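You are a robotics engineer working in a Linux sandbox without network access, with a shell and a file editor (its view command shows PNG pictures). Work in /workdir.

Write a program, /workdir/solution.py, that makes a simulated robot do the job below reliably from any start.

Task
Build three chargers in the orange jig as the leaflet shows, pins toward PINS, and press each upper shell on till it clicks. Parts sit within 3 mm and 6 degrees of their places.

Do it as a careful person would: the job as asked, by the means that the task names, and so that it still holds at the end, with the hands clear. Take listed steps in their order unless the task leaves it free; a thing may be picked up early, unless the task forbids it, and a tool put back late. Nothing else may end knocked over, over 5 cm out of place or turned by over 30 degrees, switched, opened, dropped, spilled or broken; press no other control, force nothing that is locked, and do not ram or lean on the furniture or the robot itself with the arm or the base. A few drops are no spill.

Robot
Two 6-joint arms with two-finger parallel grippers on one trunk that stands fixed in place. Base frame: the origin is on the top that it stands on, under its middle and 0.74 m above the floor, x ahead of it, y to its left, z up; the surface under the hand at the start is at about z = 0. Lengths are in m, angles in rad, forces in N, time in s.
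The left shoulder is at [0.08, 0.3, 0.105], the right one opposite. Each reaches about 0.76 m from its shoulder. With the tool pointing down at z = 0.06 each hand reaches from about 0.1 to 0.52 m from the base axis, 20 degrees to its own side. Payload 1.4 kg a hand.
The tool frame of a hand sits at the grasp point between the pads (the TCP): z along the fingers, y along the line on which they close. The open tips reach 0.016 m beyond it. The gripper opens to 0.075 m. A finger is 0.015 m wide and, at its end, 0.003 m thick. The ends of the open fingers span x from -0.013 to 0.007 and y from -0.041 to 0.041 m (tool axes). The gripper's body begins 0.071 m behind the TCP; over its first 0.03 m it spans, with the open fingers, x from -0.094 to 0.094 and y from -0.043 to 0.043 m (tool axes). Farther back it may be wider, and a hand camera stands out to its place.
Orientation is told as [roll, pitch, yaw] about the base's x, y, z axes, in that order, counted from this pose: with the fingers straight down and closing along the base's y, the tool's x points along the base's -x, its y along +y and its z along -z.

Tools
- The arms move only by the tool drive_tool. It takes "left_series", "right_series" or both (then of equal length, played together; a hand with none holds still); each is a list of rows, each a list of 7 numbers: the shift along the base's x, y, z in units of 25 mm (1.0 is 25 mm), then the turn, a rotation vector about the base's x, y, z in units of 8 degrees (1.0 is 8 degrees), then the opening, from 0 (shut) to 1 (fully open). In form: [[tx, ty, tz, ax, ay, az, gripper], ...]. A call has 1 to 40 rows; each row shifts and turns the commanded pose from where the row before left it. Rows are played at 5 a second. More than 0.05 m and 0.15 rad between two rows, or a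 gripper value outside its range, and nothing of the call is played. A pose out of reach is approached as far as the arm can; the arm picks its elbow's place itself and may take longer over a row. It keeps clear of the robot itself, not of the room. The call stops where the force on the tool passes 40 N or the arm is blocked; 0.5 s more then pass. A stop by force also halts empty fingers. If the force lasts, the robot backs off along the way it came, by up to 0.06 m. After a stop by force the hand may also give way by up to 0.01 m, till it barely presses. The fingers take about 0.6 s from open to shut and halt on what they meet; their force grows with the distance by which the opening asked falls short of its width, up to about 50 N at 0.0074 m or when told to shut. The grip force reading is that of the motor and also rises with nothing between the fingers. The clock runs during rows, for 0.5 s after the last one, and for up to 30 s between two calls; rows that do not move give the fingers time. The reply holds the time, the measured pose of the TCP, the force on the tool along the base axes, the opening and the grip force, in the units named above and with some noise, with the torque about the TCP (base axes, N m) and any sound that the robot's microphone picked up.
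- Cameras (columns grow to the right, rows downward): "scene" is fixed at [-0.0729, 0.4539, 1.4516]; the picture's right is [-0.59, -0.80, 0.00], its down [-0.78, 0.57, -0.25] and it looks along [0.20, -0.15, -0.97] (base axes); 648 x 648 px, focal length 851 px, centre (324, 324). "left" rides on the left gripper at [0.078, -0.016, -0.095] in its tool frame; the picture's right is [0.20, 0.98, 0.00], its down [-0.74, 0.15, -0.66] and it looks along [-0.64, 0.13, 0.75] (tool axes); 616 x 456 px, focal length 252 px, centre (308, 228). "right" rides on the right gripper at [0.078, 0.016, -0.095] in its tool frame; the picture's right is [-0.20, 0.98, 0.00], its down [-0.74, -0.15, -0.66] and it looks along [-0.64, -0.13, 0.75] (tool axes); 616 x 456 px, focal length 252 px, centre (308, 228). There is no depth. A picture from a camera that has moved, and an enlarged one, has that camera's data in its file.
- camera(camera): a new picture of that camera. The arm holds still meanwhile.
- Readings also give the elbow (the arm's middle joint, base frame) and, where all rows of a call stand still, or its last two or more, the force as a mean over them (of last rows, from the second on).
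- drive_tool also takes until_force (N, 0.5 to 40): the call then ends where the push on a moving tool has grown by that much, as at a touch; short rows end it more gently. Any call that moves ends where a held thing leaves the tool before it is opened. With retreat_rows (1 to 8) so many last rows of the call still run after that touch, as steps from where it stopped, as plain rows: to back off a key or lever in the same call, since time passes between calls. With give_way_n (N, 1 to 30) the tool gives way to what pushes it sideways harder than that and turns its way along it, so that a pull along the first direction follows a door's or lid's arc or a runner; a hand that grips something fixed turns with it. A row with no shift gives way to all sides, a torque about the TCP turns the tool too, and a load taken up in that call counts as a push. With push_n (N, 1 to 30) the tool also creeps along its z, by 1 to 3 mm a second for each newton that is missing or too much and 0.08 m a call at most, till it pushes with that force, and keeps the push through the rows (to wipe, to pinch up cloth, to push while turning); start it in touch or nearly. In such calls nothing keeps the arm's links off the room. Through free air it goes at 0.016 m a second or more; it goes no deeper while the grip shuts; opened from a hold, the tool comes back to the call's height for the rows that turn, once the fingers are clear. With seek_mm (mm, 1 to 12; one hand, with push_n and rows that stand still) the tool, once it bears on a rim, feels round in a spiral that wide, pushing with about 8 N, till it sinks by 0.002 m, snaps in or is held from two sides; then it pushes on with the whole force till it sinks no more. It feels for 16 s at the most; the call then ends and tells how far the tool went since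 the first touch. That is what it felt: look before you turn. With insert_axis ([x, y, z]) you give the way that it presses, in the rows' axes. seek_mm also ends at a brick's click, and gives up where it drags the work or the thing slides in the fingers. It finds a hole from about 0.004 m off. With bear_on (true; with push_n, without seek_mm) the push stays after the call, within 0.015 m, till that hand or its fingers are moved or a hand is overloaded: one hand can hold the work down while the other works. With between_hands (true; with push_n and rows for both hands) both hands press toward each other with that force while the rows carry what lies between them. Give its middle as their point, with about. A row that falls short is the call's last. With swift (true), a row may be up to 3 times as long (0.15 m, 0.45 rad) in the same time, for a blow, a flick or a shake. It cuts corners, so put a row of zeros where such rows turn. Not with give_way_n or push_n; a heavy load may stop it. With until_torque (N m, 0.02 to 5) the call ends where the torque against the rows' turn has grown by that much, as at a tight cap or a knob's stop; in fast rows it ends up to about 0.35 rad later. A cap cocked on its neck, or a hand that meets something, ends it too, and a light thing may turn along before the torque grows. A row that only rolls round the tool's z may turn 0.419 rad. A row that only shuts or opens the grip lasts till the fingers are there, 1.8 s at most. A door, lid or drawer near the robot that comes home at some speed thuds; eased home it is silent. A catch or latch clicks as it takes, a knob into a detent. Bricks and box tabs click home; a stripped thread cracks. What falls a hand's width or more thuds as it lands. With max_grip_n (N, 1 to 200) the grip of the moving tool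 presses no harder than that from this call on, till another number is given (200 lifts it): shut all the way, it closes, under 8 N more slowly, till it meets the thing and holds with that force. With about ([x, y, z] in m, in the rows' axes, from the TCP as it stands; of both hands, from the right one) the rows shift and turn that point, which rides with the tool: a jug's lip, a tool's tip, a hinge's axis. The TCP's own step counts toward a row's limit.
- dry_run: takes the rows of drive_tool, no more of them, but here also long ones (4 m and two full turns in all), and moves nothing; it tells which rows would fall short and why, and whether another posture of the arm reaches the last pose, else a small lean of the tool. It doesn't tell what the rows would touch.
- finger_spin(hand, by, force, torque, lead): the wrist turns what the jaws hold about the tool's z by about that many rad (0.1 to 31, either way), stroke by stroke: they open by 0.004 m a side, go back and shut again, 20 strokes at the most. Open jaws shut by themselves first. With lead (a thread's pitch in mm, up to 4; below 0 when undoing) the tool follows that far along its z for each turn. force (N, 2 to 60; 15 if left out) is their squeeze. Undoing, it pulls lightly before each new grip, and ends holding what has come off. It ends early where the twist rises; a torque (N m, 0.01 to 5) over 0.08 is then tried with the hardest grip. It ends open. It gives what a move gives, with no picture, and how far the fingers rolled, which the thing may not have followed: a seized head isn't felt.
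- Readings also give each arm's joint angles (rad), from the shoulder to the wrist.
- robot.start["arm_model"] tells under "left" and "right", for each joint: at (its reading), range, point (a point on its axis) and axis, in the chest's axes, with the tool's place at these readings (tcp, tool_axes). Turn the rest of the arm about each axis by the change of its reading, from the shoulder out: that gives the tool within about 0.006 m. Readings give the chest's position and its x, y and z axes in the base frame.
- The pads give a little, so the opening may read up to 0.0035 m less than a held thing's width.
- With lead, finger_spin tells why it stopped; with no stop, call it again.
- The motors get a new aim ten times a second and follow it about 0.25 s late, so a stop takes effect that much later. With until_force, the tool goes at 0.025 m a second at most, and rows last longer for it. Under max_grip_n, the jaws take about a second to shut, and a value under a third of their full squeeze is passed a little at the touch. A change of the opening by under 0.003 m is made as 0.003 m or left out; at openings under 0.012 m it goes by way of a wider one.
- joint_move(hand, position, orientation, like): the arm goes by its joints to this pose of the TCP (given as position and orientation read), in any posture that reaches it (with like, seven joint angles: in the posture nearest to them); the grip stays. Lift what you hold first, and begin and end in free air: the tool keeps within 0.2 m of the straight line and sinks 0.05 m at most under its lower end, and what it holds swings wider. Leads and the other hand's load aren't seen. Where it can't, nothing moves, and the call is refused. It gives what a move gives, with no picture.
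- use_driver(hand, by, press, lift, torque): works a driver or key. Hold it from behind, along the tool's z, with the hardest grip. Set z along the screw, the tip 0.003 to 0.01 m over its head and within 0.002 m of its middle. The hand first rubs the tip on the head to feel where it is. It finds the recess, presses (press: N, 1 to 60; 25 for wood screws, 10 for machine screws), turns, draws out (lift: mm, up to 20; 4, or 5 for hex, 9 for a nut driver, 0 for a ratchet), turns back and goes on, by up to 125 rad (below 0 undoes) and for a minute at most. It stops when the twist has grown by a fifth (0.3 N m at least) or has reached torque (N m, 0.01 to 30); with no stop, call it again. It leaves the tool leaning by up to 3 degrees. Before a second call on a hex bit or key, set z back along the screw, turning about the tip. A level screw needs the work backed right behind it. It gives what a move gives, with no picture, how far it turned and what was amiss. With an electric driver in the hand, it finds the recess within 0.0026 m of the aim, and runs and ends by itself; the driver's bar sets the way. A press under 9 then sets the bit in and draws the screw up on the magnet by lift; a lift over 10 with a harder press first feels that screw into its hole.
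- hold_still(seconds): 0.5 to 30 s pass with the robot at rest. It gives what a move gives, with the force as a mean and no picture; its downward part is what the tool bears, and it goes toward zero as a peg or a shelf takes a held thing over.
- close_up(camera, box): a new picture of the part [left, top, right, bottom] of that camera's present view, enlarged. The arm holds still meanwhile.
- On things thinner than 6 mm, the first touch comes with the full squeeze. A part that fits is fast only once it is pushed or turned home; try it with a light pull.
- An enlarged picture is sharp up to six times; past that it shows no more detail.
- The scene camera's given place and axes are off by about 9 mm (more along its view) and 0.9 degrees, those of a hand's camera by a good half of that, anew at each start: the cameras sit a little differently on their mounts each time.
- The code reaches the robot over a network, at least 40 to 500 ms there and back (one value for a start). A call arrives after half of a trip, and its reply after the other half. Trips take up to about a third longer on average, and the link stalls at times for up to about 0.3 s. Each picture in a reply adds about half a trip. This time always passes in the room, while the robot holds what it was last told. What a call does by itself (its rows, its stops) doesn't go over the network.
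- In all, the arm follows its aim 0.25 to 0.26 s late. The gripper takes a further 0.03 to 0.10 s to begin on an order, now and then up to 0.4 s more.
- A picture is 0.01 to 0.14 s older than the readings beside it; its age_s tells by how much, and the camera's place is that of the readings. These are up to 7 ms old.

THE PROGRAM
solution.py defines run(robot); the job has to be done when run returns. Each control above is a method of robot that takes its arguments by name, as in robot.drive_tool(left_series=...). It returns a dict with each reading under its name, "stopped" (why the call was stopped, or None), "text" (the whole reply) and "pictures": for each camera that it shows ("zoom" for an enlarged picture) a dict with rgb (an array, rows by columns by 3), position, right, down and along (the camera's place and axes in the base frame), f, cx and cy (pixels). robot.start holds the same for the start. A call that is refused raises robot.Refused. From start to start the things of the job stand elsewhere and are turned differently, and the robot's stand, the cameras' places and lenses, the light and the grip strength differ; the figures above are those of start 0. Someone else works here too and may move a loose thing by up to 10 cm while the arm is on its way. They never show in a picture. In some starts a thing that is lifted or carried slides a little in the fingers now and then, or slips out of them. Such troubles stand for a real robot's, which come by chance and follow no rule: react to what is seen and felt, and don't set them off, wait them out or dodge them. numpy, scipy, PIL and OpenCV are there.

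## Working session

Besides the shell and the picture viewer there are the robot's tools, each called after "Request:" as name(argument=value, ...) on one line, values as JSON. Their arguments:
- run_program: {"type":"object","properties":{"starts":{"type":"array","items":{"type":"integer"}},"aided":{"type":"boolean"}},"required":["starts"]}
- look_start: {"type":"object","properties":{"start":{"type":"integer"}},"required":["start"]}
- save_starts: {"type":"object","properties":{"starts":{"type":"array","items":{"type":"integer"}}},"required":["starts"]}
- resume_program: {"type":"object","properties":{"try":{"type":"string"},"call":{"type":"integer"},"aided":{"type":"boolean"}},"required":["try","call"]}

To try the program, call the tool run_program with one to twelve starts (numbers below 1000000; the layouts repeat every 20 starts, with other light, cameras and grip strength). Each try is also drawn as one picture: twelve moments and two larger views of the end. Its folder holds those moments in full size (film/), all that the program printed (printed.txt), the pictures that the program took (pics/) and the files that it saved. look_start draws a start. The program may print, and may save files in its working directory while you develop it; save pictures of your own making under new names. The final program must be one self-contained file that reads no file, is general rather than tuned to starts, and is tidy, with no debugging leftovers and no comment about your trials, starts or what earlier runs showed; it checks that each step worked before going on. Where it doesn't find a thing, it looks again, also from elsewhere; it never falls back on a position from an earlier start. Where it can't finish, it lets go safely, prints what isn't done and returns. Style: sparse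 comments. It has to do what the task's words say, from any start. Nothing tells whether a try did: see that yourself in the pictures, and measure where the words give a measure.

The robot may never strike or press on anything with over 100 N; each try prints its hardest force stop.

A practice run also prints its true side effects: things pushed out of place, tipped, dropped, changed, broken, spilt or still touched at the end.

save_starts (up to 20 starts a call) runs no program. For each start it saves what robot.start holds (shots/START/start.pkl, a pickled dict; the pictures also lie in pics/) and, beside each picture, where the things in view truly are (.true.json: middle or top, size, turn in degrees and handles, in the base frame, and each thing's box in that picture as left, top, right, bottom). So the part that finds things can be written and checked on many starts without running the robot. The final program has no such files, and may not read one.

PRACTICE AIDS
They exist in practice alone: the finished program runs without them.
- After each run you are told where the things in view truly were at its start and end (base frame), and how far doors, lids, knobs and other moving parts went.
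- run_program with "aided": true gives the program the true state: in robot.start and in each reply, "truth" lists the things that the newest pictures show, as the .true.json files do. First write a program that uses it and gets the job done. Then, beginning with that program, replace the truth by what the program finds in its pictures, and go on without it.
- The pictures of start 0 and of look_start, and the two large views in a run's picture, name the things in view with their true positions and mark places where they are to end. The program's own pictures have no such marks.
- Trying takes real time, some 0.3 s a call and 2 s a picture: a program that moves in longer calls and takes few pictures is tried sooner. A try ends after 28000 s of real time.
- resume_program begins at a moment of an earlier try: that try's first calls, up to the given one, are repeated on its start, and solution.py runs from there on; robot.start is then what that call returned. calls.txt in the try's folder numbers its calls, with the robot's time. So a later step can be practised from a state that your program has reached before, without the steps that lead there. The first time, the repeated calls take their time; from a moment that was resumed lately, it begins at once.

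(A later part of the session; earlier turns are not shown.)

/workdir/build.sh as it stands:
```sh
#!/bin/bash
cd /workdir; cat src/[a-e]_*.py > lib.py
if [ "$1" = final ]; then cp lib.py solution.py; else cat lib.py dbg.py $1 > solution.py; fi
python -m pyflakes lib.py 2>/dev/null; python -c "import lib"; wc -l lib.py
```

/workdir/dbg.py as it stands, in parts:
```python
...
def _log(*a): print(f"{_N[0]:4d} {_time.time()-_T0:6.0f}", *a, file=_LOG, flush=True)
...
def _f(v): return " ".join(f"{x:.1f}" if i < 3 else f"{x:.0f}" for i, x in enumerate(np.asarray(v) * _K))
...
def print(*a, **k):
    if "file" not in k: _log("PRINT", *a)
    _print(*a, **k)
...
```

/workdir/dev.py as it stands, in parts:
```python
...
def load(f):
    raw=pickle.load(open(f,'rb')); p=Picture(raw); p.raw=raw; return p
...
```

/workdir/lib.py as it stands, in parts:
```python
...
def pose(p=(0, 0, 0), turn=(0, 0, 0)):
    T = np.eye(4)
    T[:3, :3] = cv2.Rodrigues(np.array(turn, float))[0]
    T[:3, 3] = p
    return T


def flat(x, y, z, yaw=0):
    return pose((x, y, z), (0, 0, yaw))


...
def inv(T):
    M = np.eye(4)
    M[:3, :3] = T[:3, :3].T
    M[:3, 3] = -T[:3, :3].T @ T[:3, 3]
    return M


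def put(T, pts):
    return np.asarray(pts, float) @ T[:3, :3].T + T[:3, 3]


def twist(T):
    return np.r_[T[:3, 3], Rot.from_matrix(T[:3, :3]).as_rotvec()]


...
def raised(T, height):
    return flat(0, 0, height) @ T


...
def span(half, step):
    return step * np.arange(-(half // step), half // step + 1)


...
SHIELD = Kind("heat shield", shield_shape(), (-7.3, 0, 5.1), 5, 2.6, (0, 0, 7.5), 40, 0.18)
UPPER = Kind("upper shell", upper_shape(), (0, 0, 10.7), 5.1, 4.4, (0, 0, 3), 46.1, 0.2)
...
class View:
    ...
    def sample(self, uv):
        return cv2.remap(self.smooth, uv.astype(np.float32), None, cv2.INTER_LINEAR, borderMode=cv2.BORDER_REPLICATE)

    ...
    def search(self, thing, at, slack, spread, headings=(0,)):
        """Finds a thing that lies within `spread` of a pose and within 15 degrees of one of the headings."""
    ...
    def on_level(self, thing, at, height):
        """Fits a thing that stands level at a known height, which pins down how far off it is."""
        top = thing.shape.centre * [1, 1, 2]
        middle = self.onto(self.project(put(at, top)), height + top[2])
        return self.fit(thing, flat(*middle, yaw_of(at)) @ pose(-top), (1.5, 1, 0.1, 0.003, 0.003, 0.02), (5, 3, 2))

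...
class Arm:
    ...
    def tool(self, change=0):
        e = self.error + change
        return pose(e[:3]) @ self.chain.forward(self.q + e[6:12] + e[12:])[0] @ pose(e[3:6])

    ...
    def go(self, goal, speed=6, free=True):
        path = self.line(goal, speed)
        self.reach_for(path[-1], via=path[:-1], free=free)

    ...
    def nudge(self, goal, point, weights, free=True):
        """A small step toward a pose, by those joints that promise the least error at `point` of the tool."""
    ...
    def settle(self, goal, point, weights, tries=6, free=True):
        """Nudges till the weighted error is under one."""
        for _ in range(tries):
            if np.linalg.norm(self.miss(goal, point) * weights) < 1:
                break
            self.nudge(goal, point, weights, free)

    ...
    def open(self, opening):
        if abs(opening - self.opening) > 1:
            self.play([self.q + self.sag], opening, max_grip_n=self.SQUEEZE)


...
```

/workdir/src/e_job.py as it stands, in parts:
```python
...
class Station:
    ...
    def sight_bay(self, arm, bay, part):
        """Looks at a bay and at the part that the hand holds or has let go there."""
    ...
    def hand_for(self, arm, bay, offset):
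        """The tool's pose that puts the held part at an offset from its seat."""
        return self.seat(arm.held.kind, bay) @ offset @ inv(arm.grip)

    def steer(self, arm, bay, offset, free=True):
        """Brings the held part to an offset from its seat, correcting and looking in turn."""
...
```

```bash
cd /workdir && python - <<'E'
import pickle,numpy as np
np.set_printoptions(precision=1,suppress=True,linewidth=200)
G=pickle.load(open('tmp/G.pkl','rb'))
from collections import Counter
C=Counter(); per=Counter(); tot=Counter()
for g in G:
    s=np.sign(g['prev'][3]); S=np.array([1,s,1,s,1,s]); e=g['end']*S
    ok=e[2]<9.3 and e[2]+abs(e[3])*.023+abs(e[4])*.0555<10.3
    tot[g['f']]+=1
    if not ok:
        per[g['f']]+=1
        if g['arm']=='l': print(g['f'][4:],g['n'],'snug',(g['seq'][-5]*S)[:3],'s1',(g['seq'][-4]*S)[:3],'s2',(g['seq'][-3]*S)[:3],'end',e)
print([(k[4:],v,tot[k]) for k,v in per.most_common(12)])
E
```

```text
start61 659 snug [ 0.6  1.1 13. ] s1 [ 1.2  1.8 10.5] s2 [ 0.6  2.2 10.1] end [  1.1   1.4   7.9   3.  -43.   -3. ]
start61 673 snug [ 0.9  1.6 12.3] s1 [ 0.6  1.8 12. ] s2 [0.6 2.2 9.3] end [  1.2   0.9   7.7   9.  -48.   -4. ]
start62 574 snug [ 1.   1.7 11.9] s1 [ 0.5  2.  11.2] s2 [1.2 2.3 9.7] end [  0.6   0.6   8.1   7.  -44.   -6. ]
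start63 617 snug [ 0.8  2.5 13.3] s1 [ 0.4  3.  12.7] s2 [ 0.4  2.6 11.8] end [  0.9   1.2  11.6  12.  -31.    1. ]
start63 628 snug [ 0.6  2.4 12.1] s1 [ 0.2  2.7 11.3] s2 [0.8 2.9 8.9] end [  0.1   1.6   8.3  12.  -55.   -1. ]
start63 682 snug [ 1.6  1.4 11.9] s1 [ 1.5  1.5 11.2] s2 [0.9 1.5 9.1] end [  1.4   1.8   8.2   2.  -39.    5. ]
start65 781 snug [ 1.   1.6 12.1] s1 [ 1.1  2.2 12.1] s2 [ 1.5  2.  12. ] end [  2.4   1.2  11.1  17.  -12.   -6. ]
start71 797 snug [ 0.9  1.4 12.2] s1 [ 0.9  1.  11.7] s2 [ 2.3  2.  13.2] end [ 0.6  2.5 10.6  4.  -2.   0. ]
start71 807 snug [ 0.9  1.5 11.9] s1 [ 0.5  1.2 11.4] s2 [ 1.3  1.6 12.8] end [ 0.1  0.5 10.2  8.   1.  -4. ]
start71 825 snug [ 0.4  1.4 12.5] s1 [ 1.3  1.9 11.7] s2 [ 0.9  1.5 12.9] end [ 0.2  0.7 10.6 10.  -7.   2. ]
start71 842 snug [ 1.2  1.  12. ] s1 [ 0.5  1.2 11.4] s2 [ 2.   3.1 12.5] end [ 0.9  2.3 10.7  7.   1.  -2. ]
start71 900 snug [ 1.1  1.9 13.4] s1 [ 0.6  0.8 11.8] s2 [ 0.6  2.2 13.1] end [ -1.3   2.7  11.4  28.  -22.    3. ]
start71 912 snug [ 1.2  1.  12.5] s1 [ 0.7  1.2 11.9] s2 [ 3.9  3.  13. ] end [ 0.7  1.5 10.7  8.  -2.  -2. ]
start71 927 snug [ 0.8  1.  13.8] s1 [ 1.   1.8 12.5] s2 [-0.6  1.8 12.3] end [ 3.5  3.3 10.6 -2.   6.   2. ]
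start72 687 snug [ 1.2  2.1 12.2] s1 [ 1.9  1.1 10.6] s2 [-0.4 -0.4 10.2] end [  2.1   1.8   9.8  35.  -14.   -2. ]
start68 786 snug [-0.   2.3 12.2] s1 [ 1.6  2.7 13.1] s2 [ 2.5  3.9 11.5] end [  2.6   3.3  11.4  22.  -19.   -1. ]
start80 594 snug [ 1.2  1.8 11.9] s1 [ 0.6  2.1 11. ] s2 [1.9 2.2 9.5] end [  3.4   1.2   9.4  18.  -21.    1. ]
start80 607 snug [ 0.2  2.1 11.4] s1 [-2.1  1.9 10.8] s2 [-0.   2.1 10.2] end [  1.7   1.2  10.2  19.  -16.   -2. ]
start80 622 snug [ 1.1  2.  12.2] s1 [-0.2  2.6 11.3] s2 [1.7 2.  9.8] end [  3.1   0.9   9.8  18.  -16.   -4. ]
start80 640 snug [ 0.5  1.6 11.7] s1 [-1.7  2.  10.1] s2 [1.3 2.4 9.8] end [  3.4   1.3   9.5  21.  -18.   -3. ]
start86 609 snug [ 1.   1.6 12.3] s1 [ 0.9  2.2 11.2] s2 [1.3 2.4 9.2] end [  2.7   1.    8.7  24.  -26.   -3. ]
start86 669 snug [-0.4  1.2 12.2] s1 [-0.2  0.2 10.4] s2 [ 0.   1.2 10.2] end [ 0.5  1.4  9.8 12.  -2.  -3. ]
start86 732 snug [ 0.4  0.8 11.8] s1 [-0.6 -1.5  9.8] s2 [-1.1 -1.1  9.9] end [-0.6  0.1 10.2  4.  -9.  -2. ]
start86 749 snug [ 0.8  0.4 12.5] s1 [-0.5 -2.1  9.5] s2 [-0.9 -0.1  9.7] end [ 1.2 -1.3 10.4 -7.  -3.  -0. ]
start86 766 snug [ 0.5 -0.3 12. ] s1 [-0.5 -0.6 10.3] s2 [-0.9 -1.6  9.8] end [ -0.9   1.   10.1   8.  -17.   -4. ]
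start86 794 snug [ 0.5  0.5 11.7] s1 [-0.7 -0.8 10.2] s2 [ 0.3 -0.6  9.9] end [-0.2  1.9  9.6 21.  -7.  -4. ]
start86 807 snug [-0.7  1.5 11.8] s1 [-1.1 -0.  10.5] s2 [-0.8  0.1 10. ] end [ -0.6   1.7   9.9  13.  -10.   -5. ]
start89 879 snug [-0.6  1.4 12.1] s1 [-0.9  1.8 10.6] s2 [ 0.2  1.8 10.5] end [  1.1   2.   10.6  22.  -17.   -1. ]
start6 553 snug [-0.8  1.5 12.3] s1 [-0.6  1.  11.6] s2 [1.3 1.7 9.8] end [  3.3   0.8   9.4   2.  -16.    1. ]
[('start68', 9, 11), ('start98', 8, 11), ('start71', 7, 10), ('start86', 7, 10), ('start80', 4, 7), ('start89', 4, 7), ('start63', 3, 6), ('start61', 2, 5), ('start78', 2, 5), ('start17', 2, 5), ('start104', 2, 5), ('start94', 2, 5)]
```

```bash
cd /workdir && cat > x9.py <<'E'

import random as _rnd
_VAR = dict(
 A=dict(tilt=(0.095, 0.055), z=12.1, snug=(0.5, 1.7), steps=((11, 0.6), (9.5, 0.2), (7.8, 0), (7.3, 0))),
 B=dict(tilt=(0.095, 0.055), z=11.6, snug=(1.0, 1.2), steps=((10.2, 1), (8.6, 0.9), (7.6, 0.45), (7.0, 0))),
 C=dict(tilt=(0.125, 0.07), z=12.2, snug=(1.2, 1.2), steps=((10.4, 1), (8.6, 0.9), (7.6, 0.45), (7.0, 0))),
)
_hood = Station.hood
def _hood2(s, arm, bay):
    if bay not in s.__dict__.setdefault("_tested", set()):
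        s._tested.add(bay)
        side = np.sign(put(inv(s.seat(UPPER, bay)), arm.base)[1])
        weights = UPPER.weights * [1, 1, 2, 1, 2.2, 1]
        order = _rnd.Random().sample(list(_VAR), 3); order += order[::-1]
        for name in order:
            v = _VAR[name]
            tilt, wide, snug = np.array([-v["tilt"][0] * side, -v["tilt"][1], 0]), (-2.2, 2.2 * side), np.array(v["snug"]) * [1, -side]
            hand = lambda xy, height, share=1: s.hand_for(arm, bay, pose((*xy, height), share * tilt))
            s.steer(arm, bay, pose((*wide, v["z"] + 5.2), tilt))
            _log("GOSTART", name)
            arm.nudge(hand(wide, v["z"]), arm.grip, weights)
            arm.settle(hand(snug, v["z"]), arm.grip, weights, tries=3, free=False)
            for height, share in v["steps"]:
                arm.nudge(hand(snug, height, share), arm.grip, weights, free=False)
            s.sight_bay(arm, bay, arm.held)
            first = twist(inv(s.seat(UPPER, bay)) @ arm.held.at)
            if first[2] > 7.5:
                arm.nudge(hand(first[:2], 6, 0), arm.grip, weights, free=False)
                s.sight_bay(arm, bay, arm.held)
            _log("GO", name, arm.name[0], bay, _f(first * [1, -side, 1, -side, 1, -side]), "|", _f(twist(inv(s.seat(UPPER, bay)) @ arm.held.at) * [1, -side, 1, -side, 1, -side]))
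            arm.go(raised(arm.tool(), (s.hand_for(arm, bay, flat(0, 0, 18)) - arm.tool())[2, 3]), 4, free=False)
        s.hooded.add(bay)
    _hood(s, arm, bay)
Station.hood = _hood2
_sh = Station.shifted
def _sh2(s, view, bay, shield):
    seat = s.seat(SHIELD, bay)
    f = max([view.on_level(shield, seat @ flat(x, 0, 0), seat[2, 3]) for x in span(6, 1.5)], key=lambda f: f.evidence)
    _log("SHIELDAT", bay, _f(twist(inv(seat) @ f.at)), round(f.share, 2))
    return _sh(s, view, bay, shield)
Station.shifted = _sh2
E
./build.sh x9.py
```

```text
1434 lib.py
```

Request:
run_program(starts=[98,68,71,86,80,89,104,94,63,17])

```text
start 98: the program ran to its end; ended at 1724 s after 1155 calls; force stops 0; side effects: none; picture: runs/033_start98/film.png
truly, at the start (base frame, m): lower shell middle [0.282, 0.222, 0.009], turned -77.0 degrees; charger board middle [0.397, 0.248, 0.013], turned -77.0 degrees; pin block middle [0.362, -0.234, 0.014], turned -102.0 degrees; port block middle [0.466, 0.263, 0.014], turned -77.0 degrees; heat shield middle [0.426, -0.248, 0.013], turned -102.0 degrees; lower shell middle [0.266, 0.297, 0.009], turned -77.0 degrees; charger board middle [0.381, 0.322, 0.013], turned -77.0 degrees; pin block middle [0.346, -0.309, 0.014], turned -102.0 degrees; port block middle [0.45, 0.337, 0.014], turned -77.0 degrees; heat shield middle [0.41, -0.323, 0.013], turned -102.0 degrees; lower shell middle [0.249, 0.371, 0.009], turned -77.0 degrees; charger board middle [0.364, 0.396, 0.013], turned -77.0 degrees; pin block middle [0.33, -0.383, 0.014], turned -102.0 degrees; port block middle [0.433, 0.412, 0.014], turned -77.0 degrees; heat shield middle [0.393, -0.397, 0.013], turned -102.0 degrees; upper shell middle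 [0.26, -0.212, 0.013], turned -102.0 degrees
truly, at the end (base frame, m): lower shell middle [0.305, -0.078, 0.017], turned -90.0 degrees; charger board middle [0.304, -0.078, 0.023], turned -90.0 degrees; pin block middle [0.361, 0.079, 0.024], turned -90.0 degrees; port block middle [0.257, -0.078, 0.024], turned -89.0 degrees; heat shield middle [0.298, 0.078, 0.026], turned -90.0 degrees; lower shell middle [0.305, 0.0, 0.017], turned -90.0 degrees; charger board middle [0.305, 0.0, 0.023], turned -90.0 degrees; pin block middle [0.361, 0.0, 0.024], turned -90.0 degrees; port block middle [0.257, 0.0, 0.024], turned -90.0 degrees; lower shell middle [0.305, 0.078, 0.017], turned -90.0 degrees; charger board middle [0.305, 0.079, 0.023], turned -90.0 degrees; pin block middle [0.361, -0.078, 0.024], turned -90.0 degrees; port block middle [0.257, 0.078, 0.024], turned -90.0 degrees; upper shell middle [0.305, 0.078, 0.031], turned -90.0 degrees; upper shell middle [0.305, 0.0, 0.031], turned -90.0 degrees; upper shell middle [0.305, -0.078, 0.031], turned -90.0 degrees
the port block isn't where it was; trying again
the heat shield has shifted; trying again
charger 1: done
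charger 2: done
charger 3: done
real 2378 s, cpu 71 s

start 68: the program ran to its end; ended at 1708 s after 1182 calls; force stops 0; side effects: none; picture: runs/033_start68/film.png
truly, at the start (base frame, m): lower shell middle [0.222, 0.354, 0.009], turned -98.0 degrees; charger board middle [0.338, 0.338, 0.013], turned -98.0 degrees; pin block middle [0.29, -0.038, 0.014], turned -87.0 degrees; port block middle [0.408, 0.329, 0.014], turned -98.0 degrees; heat shield middle [0.355, -0.034, 0.013], turned -87.0 degrees; lower shell middle [0.232, 0.43, 0.009], turned -98.0 degrees; charger board middle [0.349, 0.414, 0.013], turned -98.0 degrees; pin block middle [0.294, -0.114, 0.014], turned -87.0 degrees; port block middle [0.419, 0.404, 0.014], turned -98.0 degrees; heat shield middle [0.36, -0.11, 0.013], turned -87.0 degrees; lower shell middle [0.242, 0.505, 0.009], turned -98.0 degrees; charger board middle [0.359, 0.489, 0.013], turned -98.0 degrees; pin block middle [0.299, -0.19, 0.014], turned -87.0 degrees; port block middle [0.429, 0.48, 0.014], turned -98.0 degrees; heat shield middle [0.364, -0.186, 0.013], turned -87.0 degrees; upper shell middle [0.186, -0.044, 0.013], turned -87.0 degrees
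truly, at the end (base frame, m): lower shell middle [0.305, 0.072, 0.017], turned -90.0 degrees; pin block middle [0.361, 0.229, 0.024], turned -90.0 degrees; port block middle [0.256, 0.072, 0.024], turned -90.0 degrees; lower shell middle [0.305, 0.15, 0.017], turned -90.0 degrees; charger board middle [0.304, 0.15, 0.023], turned -90.0 degrees; pin block middle [0.361, 0.15, 0.024], turned -90.0 degrees; port block middle [0.257, 0.229, 0.024], turned -90.0 degrees; lower shell middle [0.305, 0.228, 0.017], turned -90.0 degrees; charger board middle [0.305, 0.229, 0.023], turned -90.0 degrees; port block middle [0.257, 0.149, 0.024], turned -90.0 degrees; upper shell middle [0.305, 0.228, 0.031], turned -90.0 degrees; upper shell middle [0.305, 0.15, 0.031], turned -90.0 degrees; upper shell middle [0.305, 0.072, 0.031], turned -90.0 degrees; black kitting tray middle [0.306, 0.42, 0.005], turned -98.0 degrees; load stick middle [0.263, 0.692, 0.033], turned 90.0 degrees; load stick middle [0.314, 0.692, 0.033], turned 90.0 degrees
the port block isn't where it was; trying again
the port block isn't where it was; trying again
the left arm stopped in row 7 (left hand): the held thing left the tool; the commanded pose is now the measured one; trying again
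the heat shield has shifted; trying again
charger 1: done
charger 2: done
charger 3: done
real 2313 s, cpu 88 s

start 71: the program ran to its end; ended at 1510 s after 987 calls; force stops 0; side effects: none; picture: runs/033_start71/film.png
truly, at the start (base frame, m): lower shell middle [0.174, 0.481, 0.009], turned -101.0 degrees; charger board middle [0.29, 0.459, 0.013], turned -101.0 degrees; pin block middle [0.327, -0.007, 0.014], turned -100.0 degrees; port block middle [0.359, 0.446, 0.014], turned -101.0 degrees; heat shield middle [0.392, -0.019, 0.013], turned -100.0 degrees; lower shell middle [0.188, 0.555, 0.009], turned -101.0 degrees; charger board middle [0.304, 0.534, 0.013], turned -101.0 degrees; pin block middle [0.313, -0.082, 0.014], turned -100.0 degrees; port block middle [0.373, 0.521, 0.014], turned -101.0 degrees; heat shield middle [0.378, -0.094, 0.013], turned -100.0 degrees; lower shell middle [0.202, 0.63, 0.009], turned -101.0 degrees; charger board middle [0.318, 0.608, 0.013], turned -101.0 degrees; pin block middle [0.3, -0.156, 0.014], turned -100.0 degrees; port block middle [0.387, 0.595, 0.014], turned -101.0 degrees; heat shield middle [0.364, -0.168, 0.013], turned -100.0 degrees; upper shell middle [0.224, 0.012, 0.013], turned -100.0 degrees
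truly, at the end (base frame, m): lower shell middle [0.305, 0.172, 0.017], turned -90.0 degrees; charger board middle [0.305, 0.171, 0.023], turned -90.0 degrees; port block middle [0.257, 0.171, 0.024], turned -90.0 degrees; heat shield middle [0.297, 0.329, 0.026], turned -90.0 degrees; lower shell middle [0.305, 0.25, 0.017], turned -90.0 degrees; charger board middle [0.305, 0.25, 0.023], turned -90.0 degrees; pin block middle [0.361, 0.25, 0.024], turned -90.0 degrees; port block middle [0.257, 0.25, 0.024], turned -90.0 degrees; heat shield middle [0.298, 0.171, 0.026], turned -90.0 degrees; lower shell middle [0.305, 0.328, 0.017], turned -90.0 degrees; charger board middle [0.305, 0.328, 0.023], turned -90.0 degrees; pin block middle [0.361, 0.171, 0.024], turned -90.0 degrees; port block middle [0.257, 0.328, 0.024], turned -89.0 degrees; heat shield middle [0.298, 0.249, 0.026], turned -90.0 degrees; upper shell middle [0.305, 0.328, 0.031], turned -90.0 degrees; upper shell middle [0.305, 0.25, 0.031], turned -90.0 degrees
charger 1: done
charger 2: done
charger 3: done
real 2021 s, cpu 84 s

start 86: the program ran to its end; ended at 1628 s after 1110 calls; force stops 0; side effects: none; picture: runs/033_start86/film.png
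truly, at the start (base frame, m): lower shell middle [0.231, 0.453, 0.009], turned -95.0 degrees; charger board middle [0.349, 0.443, 0.013], turned -95.0 degrees; pin block middle [0.308, 0.055, 0.014], turned -105.0 degrees; port block middle [0.419, 0.437, 0.014], turned -95.0 degrees; heat shield middle [0.371, 0.038, 0.013], turned -105.0 degrees; lower shell middle [0.238, 0.529, 0.009], turned -95.0 degrees; charger board middle [0.355, 0.519, 0.013], turned -95.0 degrees; pin block middle [0.288, -0.018, 0.014], turned -105.0 degrees; port block middle [0.426, 0.513, 0.014], turned -95.0 degrees; heat shield middle [0.351, -0.035, 0.013], turned -105.0 degrees; lower shell middle [0.244, 0.604, 0.009], turned -95.0 degrees; charger board middle [0.362, 0.595, 0.013], turned -95.0 degrees; pin block middle [0.268, -0.091, 0.014], turned -105.0 degrees; port block middle [0.432, 0.589, 0.014], turned -95.0 degrees; heat shield middle [0.331, -0.108, 0.013], turned -105.0 degrees; upper shell middle [0.207, 0.083, 0.013], turned -105.0 degrees
truly, at the end (base frame, m): lower shell middle [0.305, 0.172, 0.017], turned -90.0 degrees; charger board middle [0.305, 0.173, 0.023], turned -90.0 degrees; pin block middle [0.361, 0.329, 0.024], turned -90.0 degrees; port block middle [0.257, 0.173, 0.024], turned -90.0 degrees; heat shield middle [0.297, 0.329, 0.026], turned -90.0 degrees; lower shell middle [0.305, 0.25, 0.017], turned -90.0 degrees; charger board middle [0.305, 0.25, 0.023], turned -90.0 degrees; pin block middle [0.362, 0.25, 0.024], turned -90.0 degrees; port block middle [0.258, 0.25, 0.024], turned -90.0 degrees; heat shield middle [0.298, 0.25, 0.026], turned -90.0 degrees; lower shell middle [0.305, 0.328, 0.017], turned -90.0 degrees; charger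 board middle [0.306, 0.328, 0.023], turned -90.0 degrees; pin block middle [0.361, 0.172, 0.024], turned -90.0 degrees; port block middle [0.257, 0.328, 0.024], turned -90.0 degrees; heat shield middle [0.298, 0.172, 0.026], turned -90.0 degrees; upper shell middle [0.305, 0.328, 0.031], turned -90.0 degrees
no way was found to bring the pin block within reach; trying again
the heat shield isn't where it was; trying again
the heat shield has shifted; trying again
charger 1: done
charger 2: done
charger 3: done
real 2257 s, cpu 98 s

start 80: the program ran to its end; ended at 1476 s after 1115 calls; force stops 0; side effects: none; picture: runs/033_start80/film.png
truly, at the start (base frame, m): lower shell middle [0.164, 0.524, 0.009], turned -107.0 degrees; charger board middle [0.277, 0.491, 0.013], turned -107.0 degrees; pin block middle [0.378, 0.016, 0.014], turned -88.0 degrees; port block middle [0.345, 0.471, 0.014], turned -107.0 degrees; heat shield middle [0.444, 0.018, 0.013], turned -88.0 degrees; lower shell middle [0.185, 0.597, 0.009], turned -107.0 degrees; charger board middle [0.299, 0.564, 0.013], turned -107.0 degrees; pin block middle [0.381, -0.06, 0.014], turned -88.0 degrees; port block middle [0.366, 0.543, 0.014], turned -107.0 degrees; heat shield middle [0.446, -0.058, 0.013], turned -88.0 degrees; lower shell middle [0.207, 0.67, 0.009], turned -107.0 degrees; charger board middle [0.32, 0.636, 0.013], turned -107.0 degrees; pin block middle [0.383, -0.136, 0.014], turned -88.0 degrees; port block middle [0.388, 0.616, 0.014], turned -107.0 degrees; heat shield middle [0.449, -0.134, 0.013], turned -88.0 degrees; upper shell middle [0.274, 0.012, 0.013], turned -88.0 degrees
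truly, at the end (base frame, m): lower shell middle [0.305, 0.172, 0.017], turned -90.0 degrees; charger board middle [0.305, 0.172, 0.023], turned -90.0 degrees; port block middle [0.257, 0.171, 0.024], turned -90.0 degrees; lower shell middle [0.305, 0.25, 0.017], turned -90.0 degrees; heat shield middle [0.295, 0.172, 0.026], turned -90.0 degrees; lower shell middle [0.305, 0.328, 0.017], turned -90.0 degrees; pin block middle [0.361, 0.172, 0.024], turned -90.0 degrees; port block middle [0.256, 0.25, 0.024], turned -90.0 degrees; upper shell middle [0.305, 0.328, 0.031], turned -90.0 degrees; upper shell middle [0.305, 0.25, 0.031], turned -90.0 degrees; upper shell middle [0.305, 0.172, 0.031], turned -90.0 degrees; black kitting tray middle [0.257, 0.576, 0.005], turned -107.0 degrees; load stick middle [0.263, 0.792, 0.033], turned 90.0 degrees; load stick middle [0.314, 0.792, 0.033], turned 90.0 degrees; load stick middle [0.365, 0.792, 0.033], turned 90.0 degrees; load stick middle [0.263, 0.849, 0.033], turned 90.0 degrees
the heat shield isn't where it was; trying again
the heat shield has shifted; trying again
charger 1: done
charger 2: done
charger 3: done
real 2000 s, cpu 88 s

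start 89: the program ran to its end; ended at 1318 s after 1029 calls; force stops 0; side effects: none; picture: runs/033_start89/film.png
truly, at the start (base frame, m): lower shell middle [0.247, 0.296, 0.009], turned -102.0 degrees; charger board middle [0.362, 0.271, 0.013], turned -102.0 degrees; pin block middle [0.327, -0.168, 0.014], turned -73.0 degrees; port block middle [0.432, 0.257, 0.014], turned -102.0 degrees; heat shield middle [0.39, -0.149, 0.013], turned -73.0 degrees; lower shell middle [0.263, 0.37, 0.009], turned -102.0 degrees; charger board middle [0.378, 0.346, 0.013], turned -102.0 degrees; pin block middle [0.35, -0.241, 0.014], turned -73.0 degrees; port block middle [0.447, 0.331, 0.014], turned -102.0 degrees; heat shield middle [0.412, -0.221, 0.013], turned -73.0 degrees; lower shell middle [0.278, 0.444, 0.009], turned -102.0 degrees; charger board middle [0.394, 0.42, 0.013], turned -102.0 degrees; pin block middle [0.372, -0.313, 0.014], turned -73.0 degrees; port block middle [0.463, 0.406, 0.014], turned -102.0 degrees; heat shield middle [0.435, -0.294, 0.013], turned -73.0 degrees; upper shell middle [0.228, -0.199, 0.013], turned -73.0 degrees
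truly, at the end (base frame, m): lower shell middle [0.305, -0.028, 0.017], turned -90.0 degrees; pin block middle [0.361, 0.127, 0.024], turned -90.0 degrees; port block middle [0.256, -0.028, 0.024], turned -90.0 degrees; heat shield middle [0.298, 0.127, 0.026], turned -90.0 degrees; lower shell middle [0.305, 0.05, 0.017], turned -90.0 degrees; pin block middle [0.36, 0.051, 0.024], turned -90.0 degrees; port block middle [0.256, 0.051, 0.024], turned -90.0 degrees; lower shell middle [0.305, 0.128, 0.017], turned -90.0 degrees; charger board middle [0.306, 0.127, 0.023], turned -90.0 degrees; port block middle [0.257, 0.128, 0.024], turned -90.0 degrees; upper shell middle [0.305, 0.128, 0.031], turned -90.0 degrees; upper shell middle [0.305, 0.05, 0.031], turned -90.0 degrees; upper shell middle [0.305, -0.028, 0.031], turned -90.0 degrees; load stick middle [0.263, 0.592, 0.033], turned 90.0 degrees; load stick middle [0.314, 0.592, 0.033], turned 90.0 degrees; black kitting tray middle [0.336, 0.355, 0.005], turned -102.0 degrees
charger 1: done
charger 2: done
charger 3: done
real 1805 s, cpu 64 s

start 104: the program ran to its end; ended at 1750 s after 1234 calls; force stops 0; side effects: none; picture: runs/033_start104/film.png
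truly, at the start (base frame, m): lower shell middle [0.262, 0.272, 0.009], turned -105.0 degrees; charger board middle [0.376, 0.242, 0.013], turned -105.0 degrees; pin block middle [0.354, -0.206, 0.014], turned -94.0 degrees; port block middle [0.444, 0.224, 0.014], turned -105.0 degrees; heat shield middle [0.42, -0.211, 0.013], turned -94.0 degrees; lower shell middle [0.281, 0.346, 0.009], turned -105.0 degrees; charger board middle [0.395, 0.315, 0.013], turned -105.0 degrees; pin block middle [0.349, -0.282, 0.014], turned -94.0 degrees; port block middle [0.464, 0.297, 0.014], turned -105.0 degrees; heat shield middle [0.414, -0.287, 0.013], turned -94.0 degrees; lower shell middle [0.301, 0.419, 0.009], turned -105.0 degrees; charger board middle [0.415, 0.389, 0.013], turned -105.0 degrees; pin block middle [0.343, -0.358, 0.014], turned -94.0 degrees; port block middle [0.483, 0.371, 0.014], turned -105.0 degrees; heat shield middle [0.408, -0.363, 0.013], turned -94.0 degrees; upper shell middle [0.25, -0.198, 0.013], turned -94.0 degrees
truly, at the end (base frame, m): pin block middle [0.361, 0.128, 0.024], turned -90.0 degrees; lower shell middle [0.305, 0.05, 0.017], turned -90.0 degrees; pin block middle [0.361, 0.05, 0.024], turned -90.0 degrees; port block middle [0.257, 0.05, 0.024], turned -90.0 degrees; lower shell middle [0.305, 0.128, 0.017], turned -90.0 degrees; pin block middle [0.36, -0.028, 0.024], turned -90.0 degrees; port block middle [0.257, 0.128, 0.024], turned -90.0 degrees; upper shell middle [0.305, 0.128, 0.031], turned -90.0 degrees; upper shell middle [0.305, 0.05, 0.031], turned -90.0 degrees; upper shell middle [0.305, -0.028, 0.031], turned -90.0 degrees; load stick middle [0.263, 0.592, 0.033], turned 90.0 degrees; load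 stick middle [0.314, 0.592, 0.033], turned 90.0 degrees; grey kitting tray middle [0.319, -0.28, 0.005], turned -94.0 degrees; load stick middle [0.263, 0.649, 0.033], turned 90.0 degrees; black kitting tray middle [0.354, 0.326, 0.005], turned -105.0 degrees; load stick middle [0.365, 0.592, 0.033], turned 90.0 degrees
the heat shield has shifted; trying again
charger 1: done
charger 2: done
charger 3: done
real 2371 s, cpu 87 s

start 94: the program ran to its end; ended at 1699 s after 1243 calls; force stops 0; side effects: none; picture: runs/033_start94/film.png
truly, at the start (base frame, m): lower shell middle [0.212, 0.401, 0.009], turned -99.0 degrees; charger board middle [0.329, 0.383, 0.013], turned -99.0 degrees; pin block middle [0.366, -0.099, 0.014], turned -88.0 degrees; port block middle [0.399, 0.372, 0.014], turned -99.0 degrees; heat shield middle [0.432, -0.097, 0.013], turned -88.0 degrees; lower shell middle [0.224, 0.476, 0.009], turned -99.0 degrees; charger board middle [0.341, 0.458, 0.013], turned -99.0 degrees; pin block middle [0.369, -0.175, 0.014], turned -88.0 degrees; port block middle [0.41, 0.447, 0.014], turned -99.0 degrees; heat shield middle [0.435, -0.173, 0.013], turned -88.0 degrees; lower shell middle [0.236, 0.551, 0.009], turned -99.0 degrees; charger board middle [0.352, 0.533, 0.013], turned -99.0 degrees; pin block middle [0.372, -0.251, 0.014], turned -88.0 degrees; port block middle [0.422, 0.522, 0.014], turned -99.0 degrees; heat shield middle [0.438, -0.248, 0.013], turned -88.0 degrees; upper shell middle [0.262, -0.103, 0.013], turned -88.0 degrees
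truly, at the end (base frame, m): lower shell middle [0.305, 0.072, 0.017], turned -90.0 degrees; charger board middle [0.304, 0.073, 0.023], turned -90.0 degrees; pin block middle [0.36, 0.15, 0.024], turned -90.0 degrees; port block middle [0.256, 0.073, 0.024], turned -90.0 degrees; lower shell middle [0.305, 0.15, 0.017], turned -90.0 degrees; charger board middle [0.304, 0.149, 0.023], turned -90.0 degrees; pin block middle [0.36, 0.073, 0.024], turned -90.0 degrees; port block middle [0.256, 0.15, 0.024], turned -91.0 degrees; lower shell middle [0.305, 0.228, 0.017], turned -90.0 degrees; charger board middle [0.305, 0.227, 0.023], turned -90.0 degrees; port block middle [0.257, 0.228, 0.024], turned -90.0 degrees; upper shell middle [0.305, 0.228, 0.031], turned -90.0 degrees; upper shell middle [0.305, 0.15, 0.031], turned -90.0 degrees; upper shell middle [0.305, 0.072, 0.031], turned -90.0 degrees; black kitting tray middle [0.298, 0.465, 0.005], turned -99.0 degrees; load stick middle [0.263, 0.692, 0.033], turned 90.0 degrees
charger 1: done
charger 2: done
charger 3: done
real 2274 s, cpu 75 s

start 63: the program ran to its end; ended at 1991 s after 1128 calls; force stops 0; side effects: none; picture: runs/033_start63/film.png
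truly, at the start (base frame, m): lower shell middle [0.245, 0.472, 0.009], turned -103.0 degrees; charger board middle [0.36, 0.445, 0.013], turned -103.0 degrees; pin block middle [0.278, 0.033, 0.014], turned -71.0 degrees; port block middle [0.429, 0.429, 0.014], turned -103.0 degrees; heat shield middle [0.34, 0.054, 0.013], turned -71.0 degrees; lower shell middle [0.262, 0.546, 0.009], turned -103.0 degrees; charger board middle [0.377, 0.519, 0.013], turned -103.0 degrees; pin block middle [0.302, -0.039, 0.014], turned -71.0 degrees; port block middle [0.446, 0.503, 0.014], turned -103.0 degrees; heat shield middle [0.365, -0.018, 0.013], turned -71.0 degrees; lower shell middle [0.28, 0.62, 0.009], turned -103.0 degrees; charger board middle [0.395, 0.593, 0.013], turned -103.0 degrees; pin block middle [0.327, -0.111, 0.014], turned -71.0 degrees; port block middle [0.464, 0.577, 0.014], turned -103.0 degrees; heat shield middle [0.389, -0.09, 0.013], turned -71.0 degrees; upper shell middle [0.179, 0.0, 0.013], turned -71.0 degrees
truly, at the end (base frame, m): lower shell middle [0.305, 0.172, 0.017], turned -90.0 degrees; pin block middle [0.361, 0.329, 0.024], turned -90.0 degrees; port block middle [0.257, 0.172, 0.024], turned -90.0 degrees; lower shell middle [0.305, 0.25, 0.017], turned -90.0 degrees; port block middle [0.257, 0.25, 0.024], turned -90.0 degrees; lower shell middle [0.305, 0.328, 0.017], turned -90.0 degrees; charger board middle [0.305, 0.173, 0.023], turned -90.0 degrees; pin block middle [0.361, 0.172, 0.024], turned -90.0 degrees; port block middle [0.257, 0.328, 0.024], turned -90.0 degrees; heat shield middle [0.297, 0.172, 0.026], turned -88.0 degrees; upper shell middle [0.305, 0.328, 0.031], turned -90.0 degrees; upper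 shell middle [0.305, 0.25, 0.031], turned -90.0 degrees; upper shell middle [0.305, 0.172, 0.031], turned -90.0 degrees; black kitting tray middle [0.335, 0.529, 0.005], turned -103.0 degrees; grey kitting tray middle [0.274, -0.048, 0.005], turned -71.0 degrees; load holder middle [0.34, 0.82, 0.007], turned -90.0 degrees
the board isn't where it was; trying again
charger 1: done
charger 2: done
charger 3: done
real 2521 s, cpu 107 s

start 17: the program ran to its end; ended at 1427 s after 1137 calls; force stops 0; side effects: none; picture: runs/033_start17/film.png
truly, at the start (base frame, m): lower shell middle [0.211, 0.366, 0.009], turned -105.0 degrees; charger board middle [0.325, 0.335, 0.013], turned -105.0 degrees; pin block middle [0.387, -0.115, 0.014], turned -86.0 degrees; port block middle [0.393, 0.316, 0.014], turned -105.0 degrees; heat shield middle [0.452, -0.111, 0.013], turned -86.0 degrees; lower shell middle [0.231, 0.439, 0.009], turned -105.0 degrees; charger board middle [0.345, 0.408, 0.013], turned -105.0 degrees; pin block middle [0.392, -0.191, 0.014], turned -86.0 degrees; port block middle [0.413, 0.39, 0.014], turned -105.0 degrees; heat shield middle [0.457, -0.186, 0.013], turned -86.0 degrees; lower shell middle [0.251, 0.512, 0.009], turned -105.0 degrees; charger board middle [0.365, 0.481, 0.013], turned -105.0 degrees; pin block middle [0.397, -0.266, 0.014], turned -86.0 degrees; port block middle [0.433, 0.463, 0.014], turned -105.0 degrees; heat shield middle [0.462, -0.262, 0.013], turned -86.0 degrees; upper shell middle [0.283, -0.121, 0.013], turned -86.0 degrees
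truly, at the end (base frame, m): lower shell middle [0.305, 0.022, 0.017], turned -90.0 degrees; pin block middle [0.361, 0.1, 0.024], turned -90.0 degrees; lower shell middle [0.305, 0.1, 0.017], turned -90.0 degrees; charger board middle [0.306, 0.101, 0.023], turned -90.0 degrees; pin block middle [0.361, 0.177, 0.024], turned -90.0 degrees; port block middle [0.258, 0.101, 0.024], turned -90.0 degrees; lower shell middle [0.305, 0.178, 0.017], turned -90.0 degrees; charger board middle [0.305, 0.178, 0.023], turned -90.0 degrees; port block middle [0.257, 0.177, 0.024], turned -90.0 degrees; upper shell middle [0.305, 0.178, 0.031], turned -90.0 degrees; upper shell middle [0.305, 0.1, 0.031], turned -90.0 degrees; upper shell middle [0.305, 0.022, 0.031], turned -90.0 degrees; black kitting tray middle [0.303, 0.419, 0.005], turned -105.0 degrees; load stick middle [0.263, 0.642, 0.033], turned 90.0 degrees; load stick middle [0.314, 0.642, 0.033], turned 90.0 degrees; load stick middle [0.263, 0.699, 0.033], turned 90.0 degrees
charger 1: done
charger 2: done
charger 3: done
real 1980 s, cpu 66 s
```

```bash
cd /workdir; cat > tmp/ab.py <<'E'
import re,glob,sys,numpy as np
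np.set_printoptions(precision=1,suppress=True,linewidth=200)
from collections import defaultdict
R=defaultdict(list)
for f in sorted(glob.glob(f'runs/{sys.argv[1]}_start*/log.txt')):
    line=''; lastbay=None
    for l in open(f):
        m=re.search(r' GO (\w) (\w) (\d) (.*) \| (.*)',l)
        if m:
            a=np.array(m.group(4).split(),float); b=np.array(m.group(5).split(),float)
            ok=b[2]<8.3
            R[m.group(1)].append((ok,a,b,m.group(2),f[9:-8]))
            if m.group(3)!=lastbay: line+=f" | {m.group(2)}{m.group(3)} "; lastbay=m.group(3)
            line+=m.group(1) if ok else m.group(1).lower()
        m=re.search(r'SHIELDAT (\d) (\S+) (\S+) .* (\S+)$',l)
        if m and lastbay: line+=f" [{m.group(2)},{m.group(3)}]"
    print(f[9:-8],line)
for k in sorted(R):
    v=R[k]; print(k,sum(x[0] for x in v),len(v),'ok mean',np.mean([x[1] for x in v if x[0]],0),np.std([x[1] for x in v if x[0]],0))
    if '-v' in sys.argv:
        for x in v:
            if not x[0]: print('    ',x[4],x[3],x[1][:5],x[2][:5])
E
python tmp/ab.py 033 -v
```

```text
start104  | r2 CABBAC [-0.7,0.5] | r1 baCcaB [-4.1,0.5] [-0.5,-1.1] [-0.5,0.1] | l0 ABCCBA [-0.1,-0.9]
start17  | r2 CABBAC [1.2,-0.5] | r1 BAcCAB [0.0,1.4] | l0 aCBBCA [0.5,-1.1]
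start63  | l1 CBAABC [0.4,-0.9] | l0 aCBBCA [-0.5,0.0] | l2 CABBaC [0.2,0.5]
start68  | r2 aCbBCa [0.1,0.8] [0.2,0.8] [1.1,1.0] | l1 BACCAB [0.6,-0.5] | l0 CabBAC [-2.4,1.1] [0.1,-0.4]
start71  | l0 CABBAC [-0.7,0.7] | l1 BCAACB [-0.3,0.0] | l2 ACBBCA [0.7,-0.8]
start80  | l1 BACCAB [-1.5,-0.7] | l0 BCAACb [-3.2,-1.4] [-0.7,0.1] | l2 CABBAc [-1.4,-1.1]
start86  | l1 CABBAc [-2.4,-1.1] [-0.2,0.0] | l0 BACCAB [-1.3,0.6] [-1.3,0.7] | l2 cBAABC [0.4,-1.0]
start89  | r2 CBAABC [-0.3,-0.5] | r1 BcaACB [-0.3,0.4] | l0 CABBAC [-0.4,-0.7]
start94  | r2 abccBA [0.8,0.7] | l0 CBAABC [0.1,0.0] | l1 ABCCBA [-0.3,-0.2]
start98  | r1 ABCCBA [-0.2,-0.3] | r0 ACBBcA [2.4,1.4] [-0.5,-0.7] [-0.7,-0.0] [-0.1,0.8] | r2 BCAACB [0.5,0.2]
A 50 60 ok mean [ 1.   1.3  7.7 13.5 -8.2 -2.5] [0.9 0.6 1.  9.2 7.5 3.7]
     start104 r [  2.6   2.   11.6  38.  -10. ] [  2.6   2.1  11.6  38.  -11. ]
     start104 r [ 2.1  1.   8.9 12.  -3. ] [ 1.9  1.1  8.3 13.  -1. ]
     start17 l [  1.1   1.    9.   18.  -13. ] [  1.7   1.4   8.8  17.  -16. ]
     start63 l [  3.2   0.9   9.1  14.  -23. ] [  3.6   0.9   8.9  15.  -21. ]
     start63 l [  2.1   1.    9.6  20.  -19. ] [  3.    0.9   9.1  21.  -21. ]
     start68 r [ 1.5  1.9 10.1 10.  -4. ] [ 1.4  1.9 10.2 13.  -5. ]
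     start68 r [ 1.9  2.9 10.3 15.  -3. ] [ 1.8  3.  10.3 14.  -4. ]
     start68 l [-0.9  2.2  9.9 29.  -7. ] [ -1.   3.  10.  14. -10.]
     start89 r [ 1.1  2.8 10.8 18.  -7. ] [ 0.8  2.8 10.6 14.  -2. ]
     start94 r [  0.1   2.5  10.9  26.  -11. ] [ 0.1  2.7 10.8 24.  -9. ]
B 55 60 ok mean [ 1.4  1.   6.9  9.8 -2.1 -1.1] [ 1.2  0.8  1.1 16.8  7.3  3.8]
     start104 r [ 0.5  1.9  9.9 25.  -3. ] [ 0.2  1.4  8.5 24.  -1. ]
     start68 r [ 2.4  2.   9.   6.  -1. ] [ 2.5  2.1  9.   6.  -2. ]
     start68 l [ 1.6 -0.6 10.7  2.  -3. ] [ 1.6 -0.1 10.7  4.   1. ]
     start80 l [ -0.1   2.8  10.7   3.  -29. ] [ -0.2   3.8  10.1  10.  -23. ]
     start94 r [  2.3   2.2  10.4  10.  -10. ] [  2.3   2.2  10.4  10.  -10. ]
C 51 60 ok mean [ 1.7  0.8  7.   4.1 -0.4 -0.8] [1.  0.9 1.3 6.7 7.5 3. ]
     start104 r [ 3.2  1.   9.8 10.  -8. ] [ 2.8  0.9  8.5  8.  -3. ]
     start17 r [ 1.7  2.8  8.7 20.   0. ] [ 1.7  2.9  8.6 18.   1. ]
     start80 l [ 0.8  3.7  9.6 17.  -2. ] [ 0.9  3.8  9.6 16.   2. ]
     start86 l [ 0.6  2.6  9.8 17.  -3. ] [ 0.4  4.1  9.5 14.  -2. ]
     start86 l [ 3.8  1.5  8.7 -2.  -5. ] [ 4.6  1.7  8.5 -1.  -7. ]
     start89 r [ 3.3  1.3  8.5  8.  -5. ] [ 3.6  1.7  8.3  9.  -6. ]
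     start94 r [ 2.4  1.9 10.5  5.  -8. ] [ 2.6  1.8 10.3  3.  -7. ]
     start94 r [ 1.6  1.6 10.9 11.  -2. ] [ 2.7  1.6 10.2 14.  -9. ]
     start98 r [ 1.6  0.9 10.7 17.   6. ] [ 1.4  3.6  9.8 36.   4. ]
```

```bash
cd /workdir && f() { sed -E 's/^ +//; s/ +/ /g; s/miss.*F/F/' | cut -c1-120; }; echo == 105; grep -B9 "PRINT the fingers didn't" runs/032_start105/log.txt | f; echo == 103; grep -B7 "PRINT the fingers didn't" runs/032_start103/log.txt | f; awk '$1>=470 && $1<=580' runs/032_start103/log.txt | grep -E "SEATED|INSERT|PICK" | f; echo == 86; grep -B3 -A6 "PRINT no way" runs/033_start86/log.txt | grep -v "best\|unlike\| fit" | f;  grep -E "STOPOVER pin|PICK .* pin" runs/033_start86/log.txt | f
```

```text
== 105
404 1304 unlike #404 port block 0.13 yaw -0.07
404 1304 unlike #404 port block 0.22 yaw 3.08
404 1304 unlike #404 port block 0.13 yaw -0.07
405 1306 l move4 111111 at [438.1 239.6 26.4] F [1.9, -1.6, 1.2] w 34.2
406 1307 l move0 001111 at [440.4 238.7 32.2] F [0.7, 0.5, -1.3] w 34.2
407 1309 l move0 101101 at [441.1 239.8 31.5] F [2.5, -0.4, 0.2] w 34.2
408 1310 l move0 001101 at [439.1 239. 28.2] F [2.7, 0.1, 0.4] w 34.2
409 1312 l move0 101100 at [438.8 240.1 28.8] F [-1.4, -0.6, -2.8] w 34.2
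410 1313 l move0 001000 at [444. 238.7 32.6] F [3.5, -1.1, 1.5] w 34.2
410 1313 PRINT the fingers didn't get down beside the port block; trying again
== 103
624 1602 unlike #624 port block 0.12 yaw -0.23
625 1604 l move5 111111 at [436.4 610.1 33.5] F [0.8, -0.3, 0.4] w 34.0
626 1605 l move0 001111 at [436.6 612.8 32.8] F [1.5, 1.3, 1.9] w 34.0
627 1607 l move0 001011 at [435.8 608.6 30.1] F [-2.8, -2.7, -0.6] w 34.0
628 1608 l move0 100110 at [437.4 611. 31. ] F [-6.4, -6.1, -1.9] w 34.0
629 1609 l move0 000110 at [435.6 609.9 31.6] F [-1.9, -1.0, -0.6] w 34.0
630 1610 l move0 000110 at [439.3 612.6 36.9] F [-3.6, -3.3, -1.2] w 34.0
630 1610 PRINT the fingers didn't get down beside the port block; trying again
484 1292 SEATED False -2.9 -0.5 11.6 -8 -4 -2
516 1366 SEATED False -2.8 -0.5 11.5 -4 5 -2
548 1438 SEATED False -2.9 -0.5 11.7 -6 16 -4
580 1504 SEATED False -2.8 -0.6 11.3 -2 -4 -0
== 86
313 616 CONFIRMED 0.1 0.3 0.0 1 -0 -0
313 616 STOCK pin block
313 616 STOPOVER pin block[607.98 494.94 4. ] 
313 616 PRINT no way was found to bring the pin block within reach; trying again
313 616 RECOVER left
314 618 l open 47.199999999999996 -> 47.3 0.1
314 618 STOCK pin block
315 621 l move15 111111 at [397. 421.6 134.4] F [-4.7, -2.1, -2.9] w 47.3
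259 524 PICK left pin block[281.37 -15.29 4. ] 
290 577 PICK left pin block[261.87 -88.1 4. ] 
313 616 STOPOVER pin block[607.98 494.94 4. ] 
334 659 PICK left pin block[302.64 60.49 4. ] 
```

```bash
cd /workdir && f() { sed -E 's/^ +//; s/ +/ /g; s/miss.*F/F/' | cut -c1-110; }; grep -E "SEATED|INSERT|PICK" runs/032_start103/log.txt | awk '$1>=270 && $1<=700' | f | sed -n '1,24p'; awk '$1>=548 && $1<=565' runs/032_start103/log.txt | grep -v "jig\|lower shell" | f; python ov.py 032_start103 548 556
```

```text
273 783 INSERT left 0
299 846 SEATED True -0.2 -0.5 0.6 -2 -1 4
308 865 PICK right pin block[298.01 -84.14 4. ] 
323 920 PICK left pin block[169.12 131.9 0. ] 
335 958 INSERT left 2
345 988 SEATED True 0.2 -0.3 0.3 11 15 -1
351 998 PICK left port block[400.51 457.37 4. ] 
362 1023 INSERT left 2
377 1064 SEATED True -2.4 -0.5 2.8 10 16 -8
380 1072 PICK left port block[416.09 530.19 4. ] 
385 1084 PICK left port block[423.64 535.5 4. ] 
393 1098 INSERT left 1
405 1129 SEATED False -0.3 -1.4 7.8 2 0 15
414 1146 SEATED False -1.2 -0.7 10.5 -5 13 8
420 1158 SEATED False -2.1 -0.6 11.0 -12 -0 -3
452 1227 SEATED False -1.7 -0.8 11.2 -4 20 -4
484 1292 SEATED False -2.9 -0.5 11.6 -8 -4 -2
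516 1366 SEATED False -2.8 -0.5 11.5 -4 5 -2
548 1438 SEATED False -2.9 -0.5 11.7 -6 16 -4
580 1504 SEATED False -2.8 -0.6 11.3 -2 -4 -0
585 1524 PICK left port block[418.52 537.26 4. ] 
588 1529 PICK left port block[426.47 536.37 4. ] 
600 1547 INSERT left 1
612 1577 SEATED True -1.5 0.0 1.8 -2 21 -1
548 1438 fit #548 port block 0.67/63 at [234.97 279.41 25.59] d 0.5 -0.6 -0.3 -0 -1 2
548 1438 best #548 port block 0.68/63 at [234.82 279.4 25.67] d 0.3 -0.6 -0.3 0 1 2
548 1438 best #548 port block 0.78/51 at [240.86 280.3 21.89] d 6.4 0.3 -3.9 3 -50 -0
548 1438 bay 1 port block off -2.9 -0.5 11.7 -6 16 -4 grip -2.5 1.6 4.9 22 -252 13
548 1438 SEATED False -2.9 -0.5 11.7 -6 16 -4
549 1441 l move0 010101 OFF -2.8 -0.5 12.1 -4 24 -10 F [-4.4, -2.5, 11.2]
550 1443 l move0 110101 OFF -2.8 -0.7 12.1 -4 32 -3 F [-5.9, -1.5, 11.2]
551 1445 l move0 110100 OFF -2.7 -0.5 12.1 -6 32 -4 F [-5.5, -2.3, 11.3]
552 1447 l move0 010101 OFF -2.9 -0.4 12.1 -4 35 -7 F [-5.6, -1.9, 10.3]
553 1449 l move0 010101 OFF -2.8 -0.4 12.2 -4 35 -7 F [-5.3, -2.7, 11.1]
554 1451 l move0 010101 OFF -2.9 -0.6 12.3 -2 47 -10 F [-2.6, -2.8, 11.8]
555 1453 fit #555 port block 0.66/63 at [234.62 279.46 26.34] d -0.4 -0.6 0.3 -1 0 3
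555 1453 best #555 port block 0.78/51 at [240.15 280.34 22.52] d 5.3 0.3 -3.2 1 -44 5
555 1453 best #555 port block 0.78/51 at [240.15 280.34 22.52] d 5.3 0.3 -3.2 1 -44 5
555 1453 bay 1 port block off -3.2 -0.4 12.4 -2 48 -7 grip -2.9 1.6 5.2 20 -252 13
556 1456 l move0 010101 OFF -3.3 -0.3 12.3 -1 52 -10 F [-4.8, -1.6, 10.4]
557 1458 l move0 110101 OFF -3.3 -0.5 12.3 -1 55 -3 F [-5.0, -1.2, 10.8]
558 1460 l move0 011101 OFF -3.4 -0.3 12.6 -10 14 -9 F [-1.3, -1.9, 10.3]
559 1462 l move0 010101 OFF -3.3 -0.3 12.3 -6 29 -10 F [-4.1, -1.0, 11.7]
560 1464 l move0 110101 OFF -3.4 -0.4 12.2 -11 40 -0 F [-5.7, -2.4, 10.8]
561 1466 l move0 110111 OFF -3.2 -0.9 12.1 6 41 -1 F [-4.5, -0.8, 10.7]
562 1467 fit #562 port block 0.67/63 at [234.9 279.32 26.07] d 0.2 -0.6 -0.1 0 1 3
562 1467 best #562 port block 0.68/62 at [235.18 279.34 25.89] d 0.5 -0.6 -0.3 -1 -2 5
562 1468 best #562 port block 0.74/52 at [240.69 280.19 22.32] d 6.1 0.3 -3.7 -0 -46 0
562 1468 bay 1 port block off -3.0 -0.5 12.1 6 41 1 grip -2.7 1.6 5.1 21 -253 13
563 1470 l move0 010101 OFF -3.0 -0.3 12.1 6 45 -3 F [-5.6, -0.5, 11.0]
564 1472 l move0 010100 OFF -3.0 -0.4 12.1 6 45 -3 F [-4.9, -0.2, 10.9]
565 1474 l move0 010101 OFF -3.1 -0.4 12.1 6 45 -9 F [-4.6, -0.2, 11.9]Traceback (most recent call last):
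  File "/workdir/ov.py", line 41, in <module>
    img = cv2.resize(r.raw(n)["rgb"], None, fx=k, fy=k, interpolation=cv2.INTER_CUBIC)
                     ~~~~~^^^
  File "/workdir/ov.py", line 14, in raw
    (key, p), = rep["pictures"].items()
    ^^^^^^^^^
ValueError: not enough values to unpack (expected 1, got 0)
```

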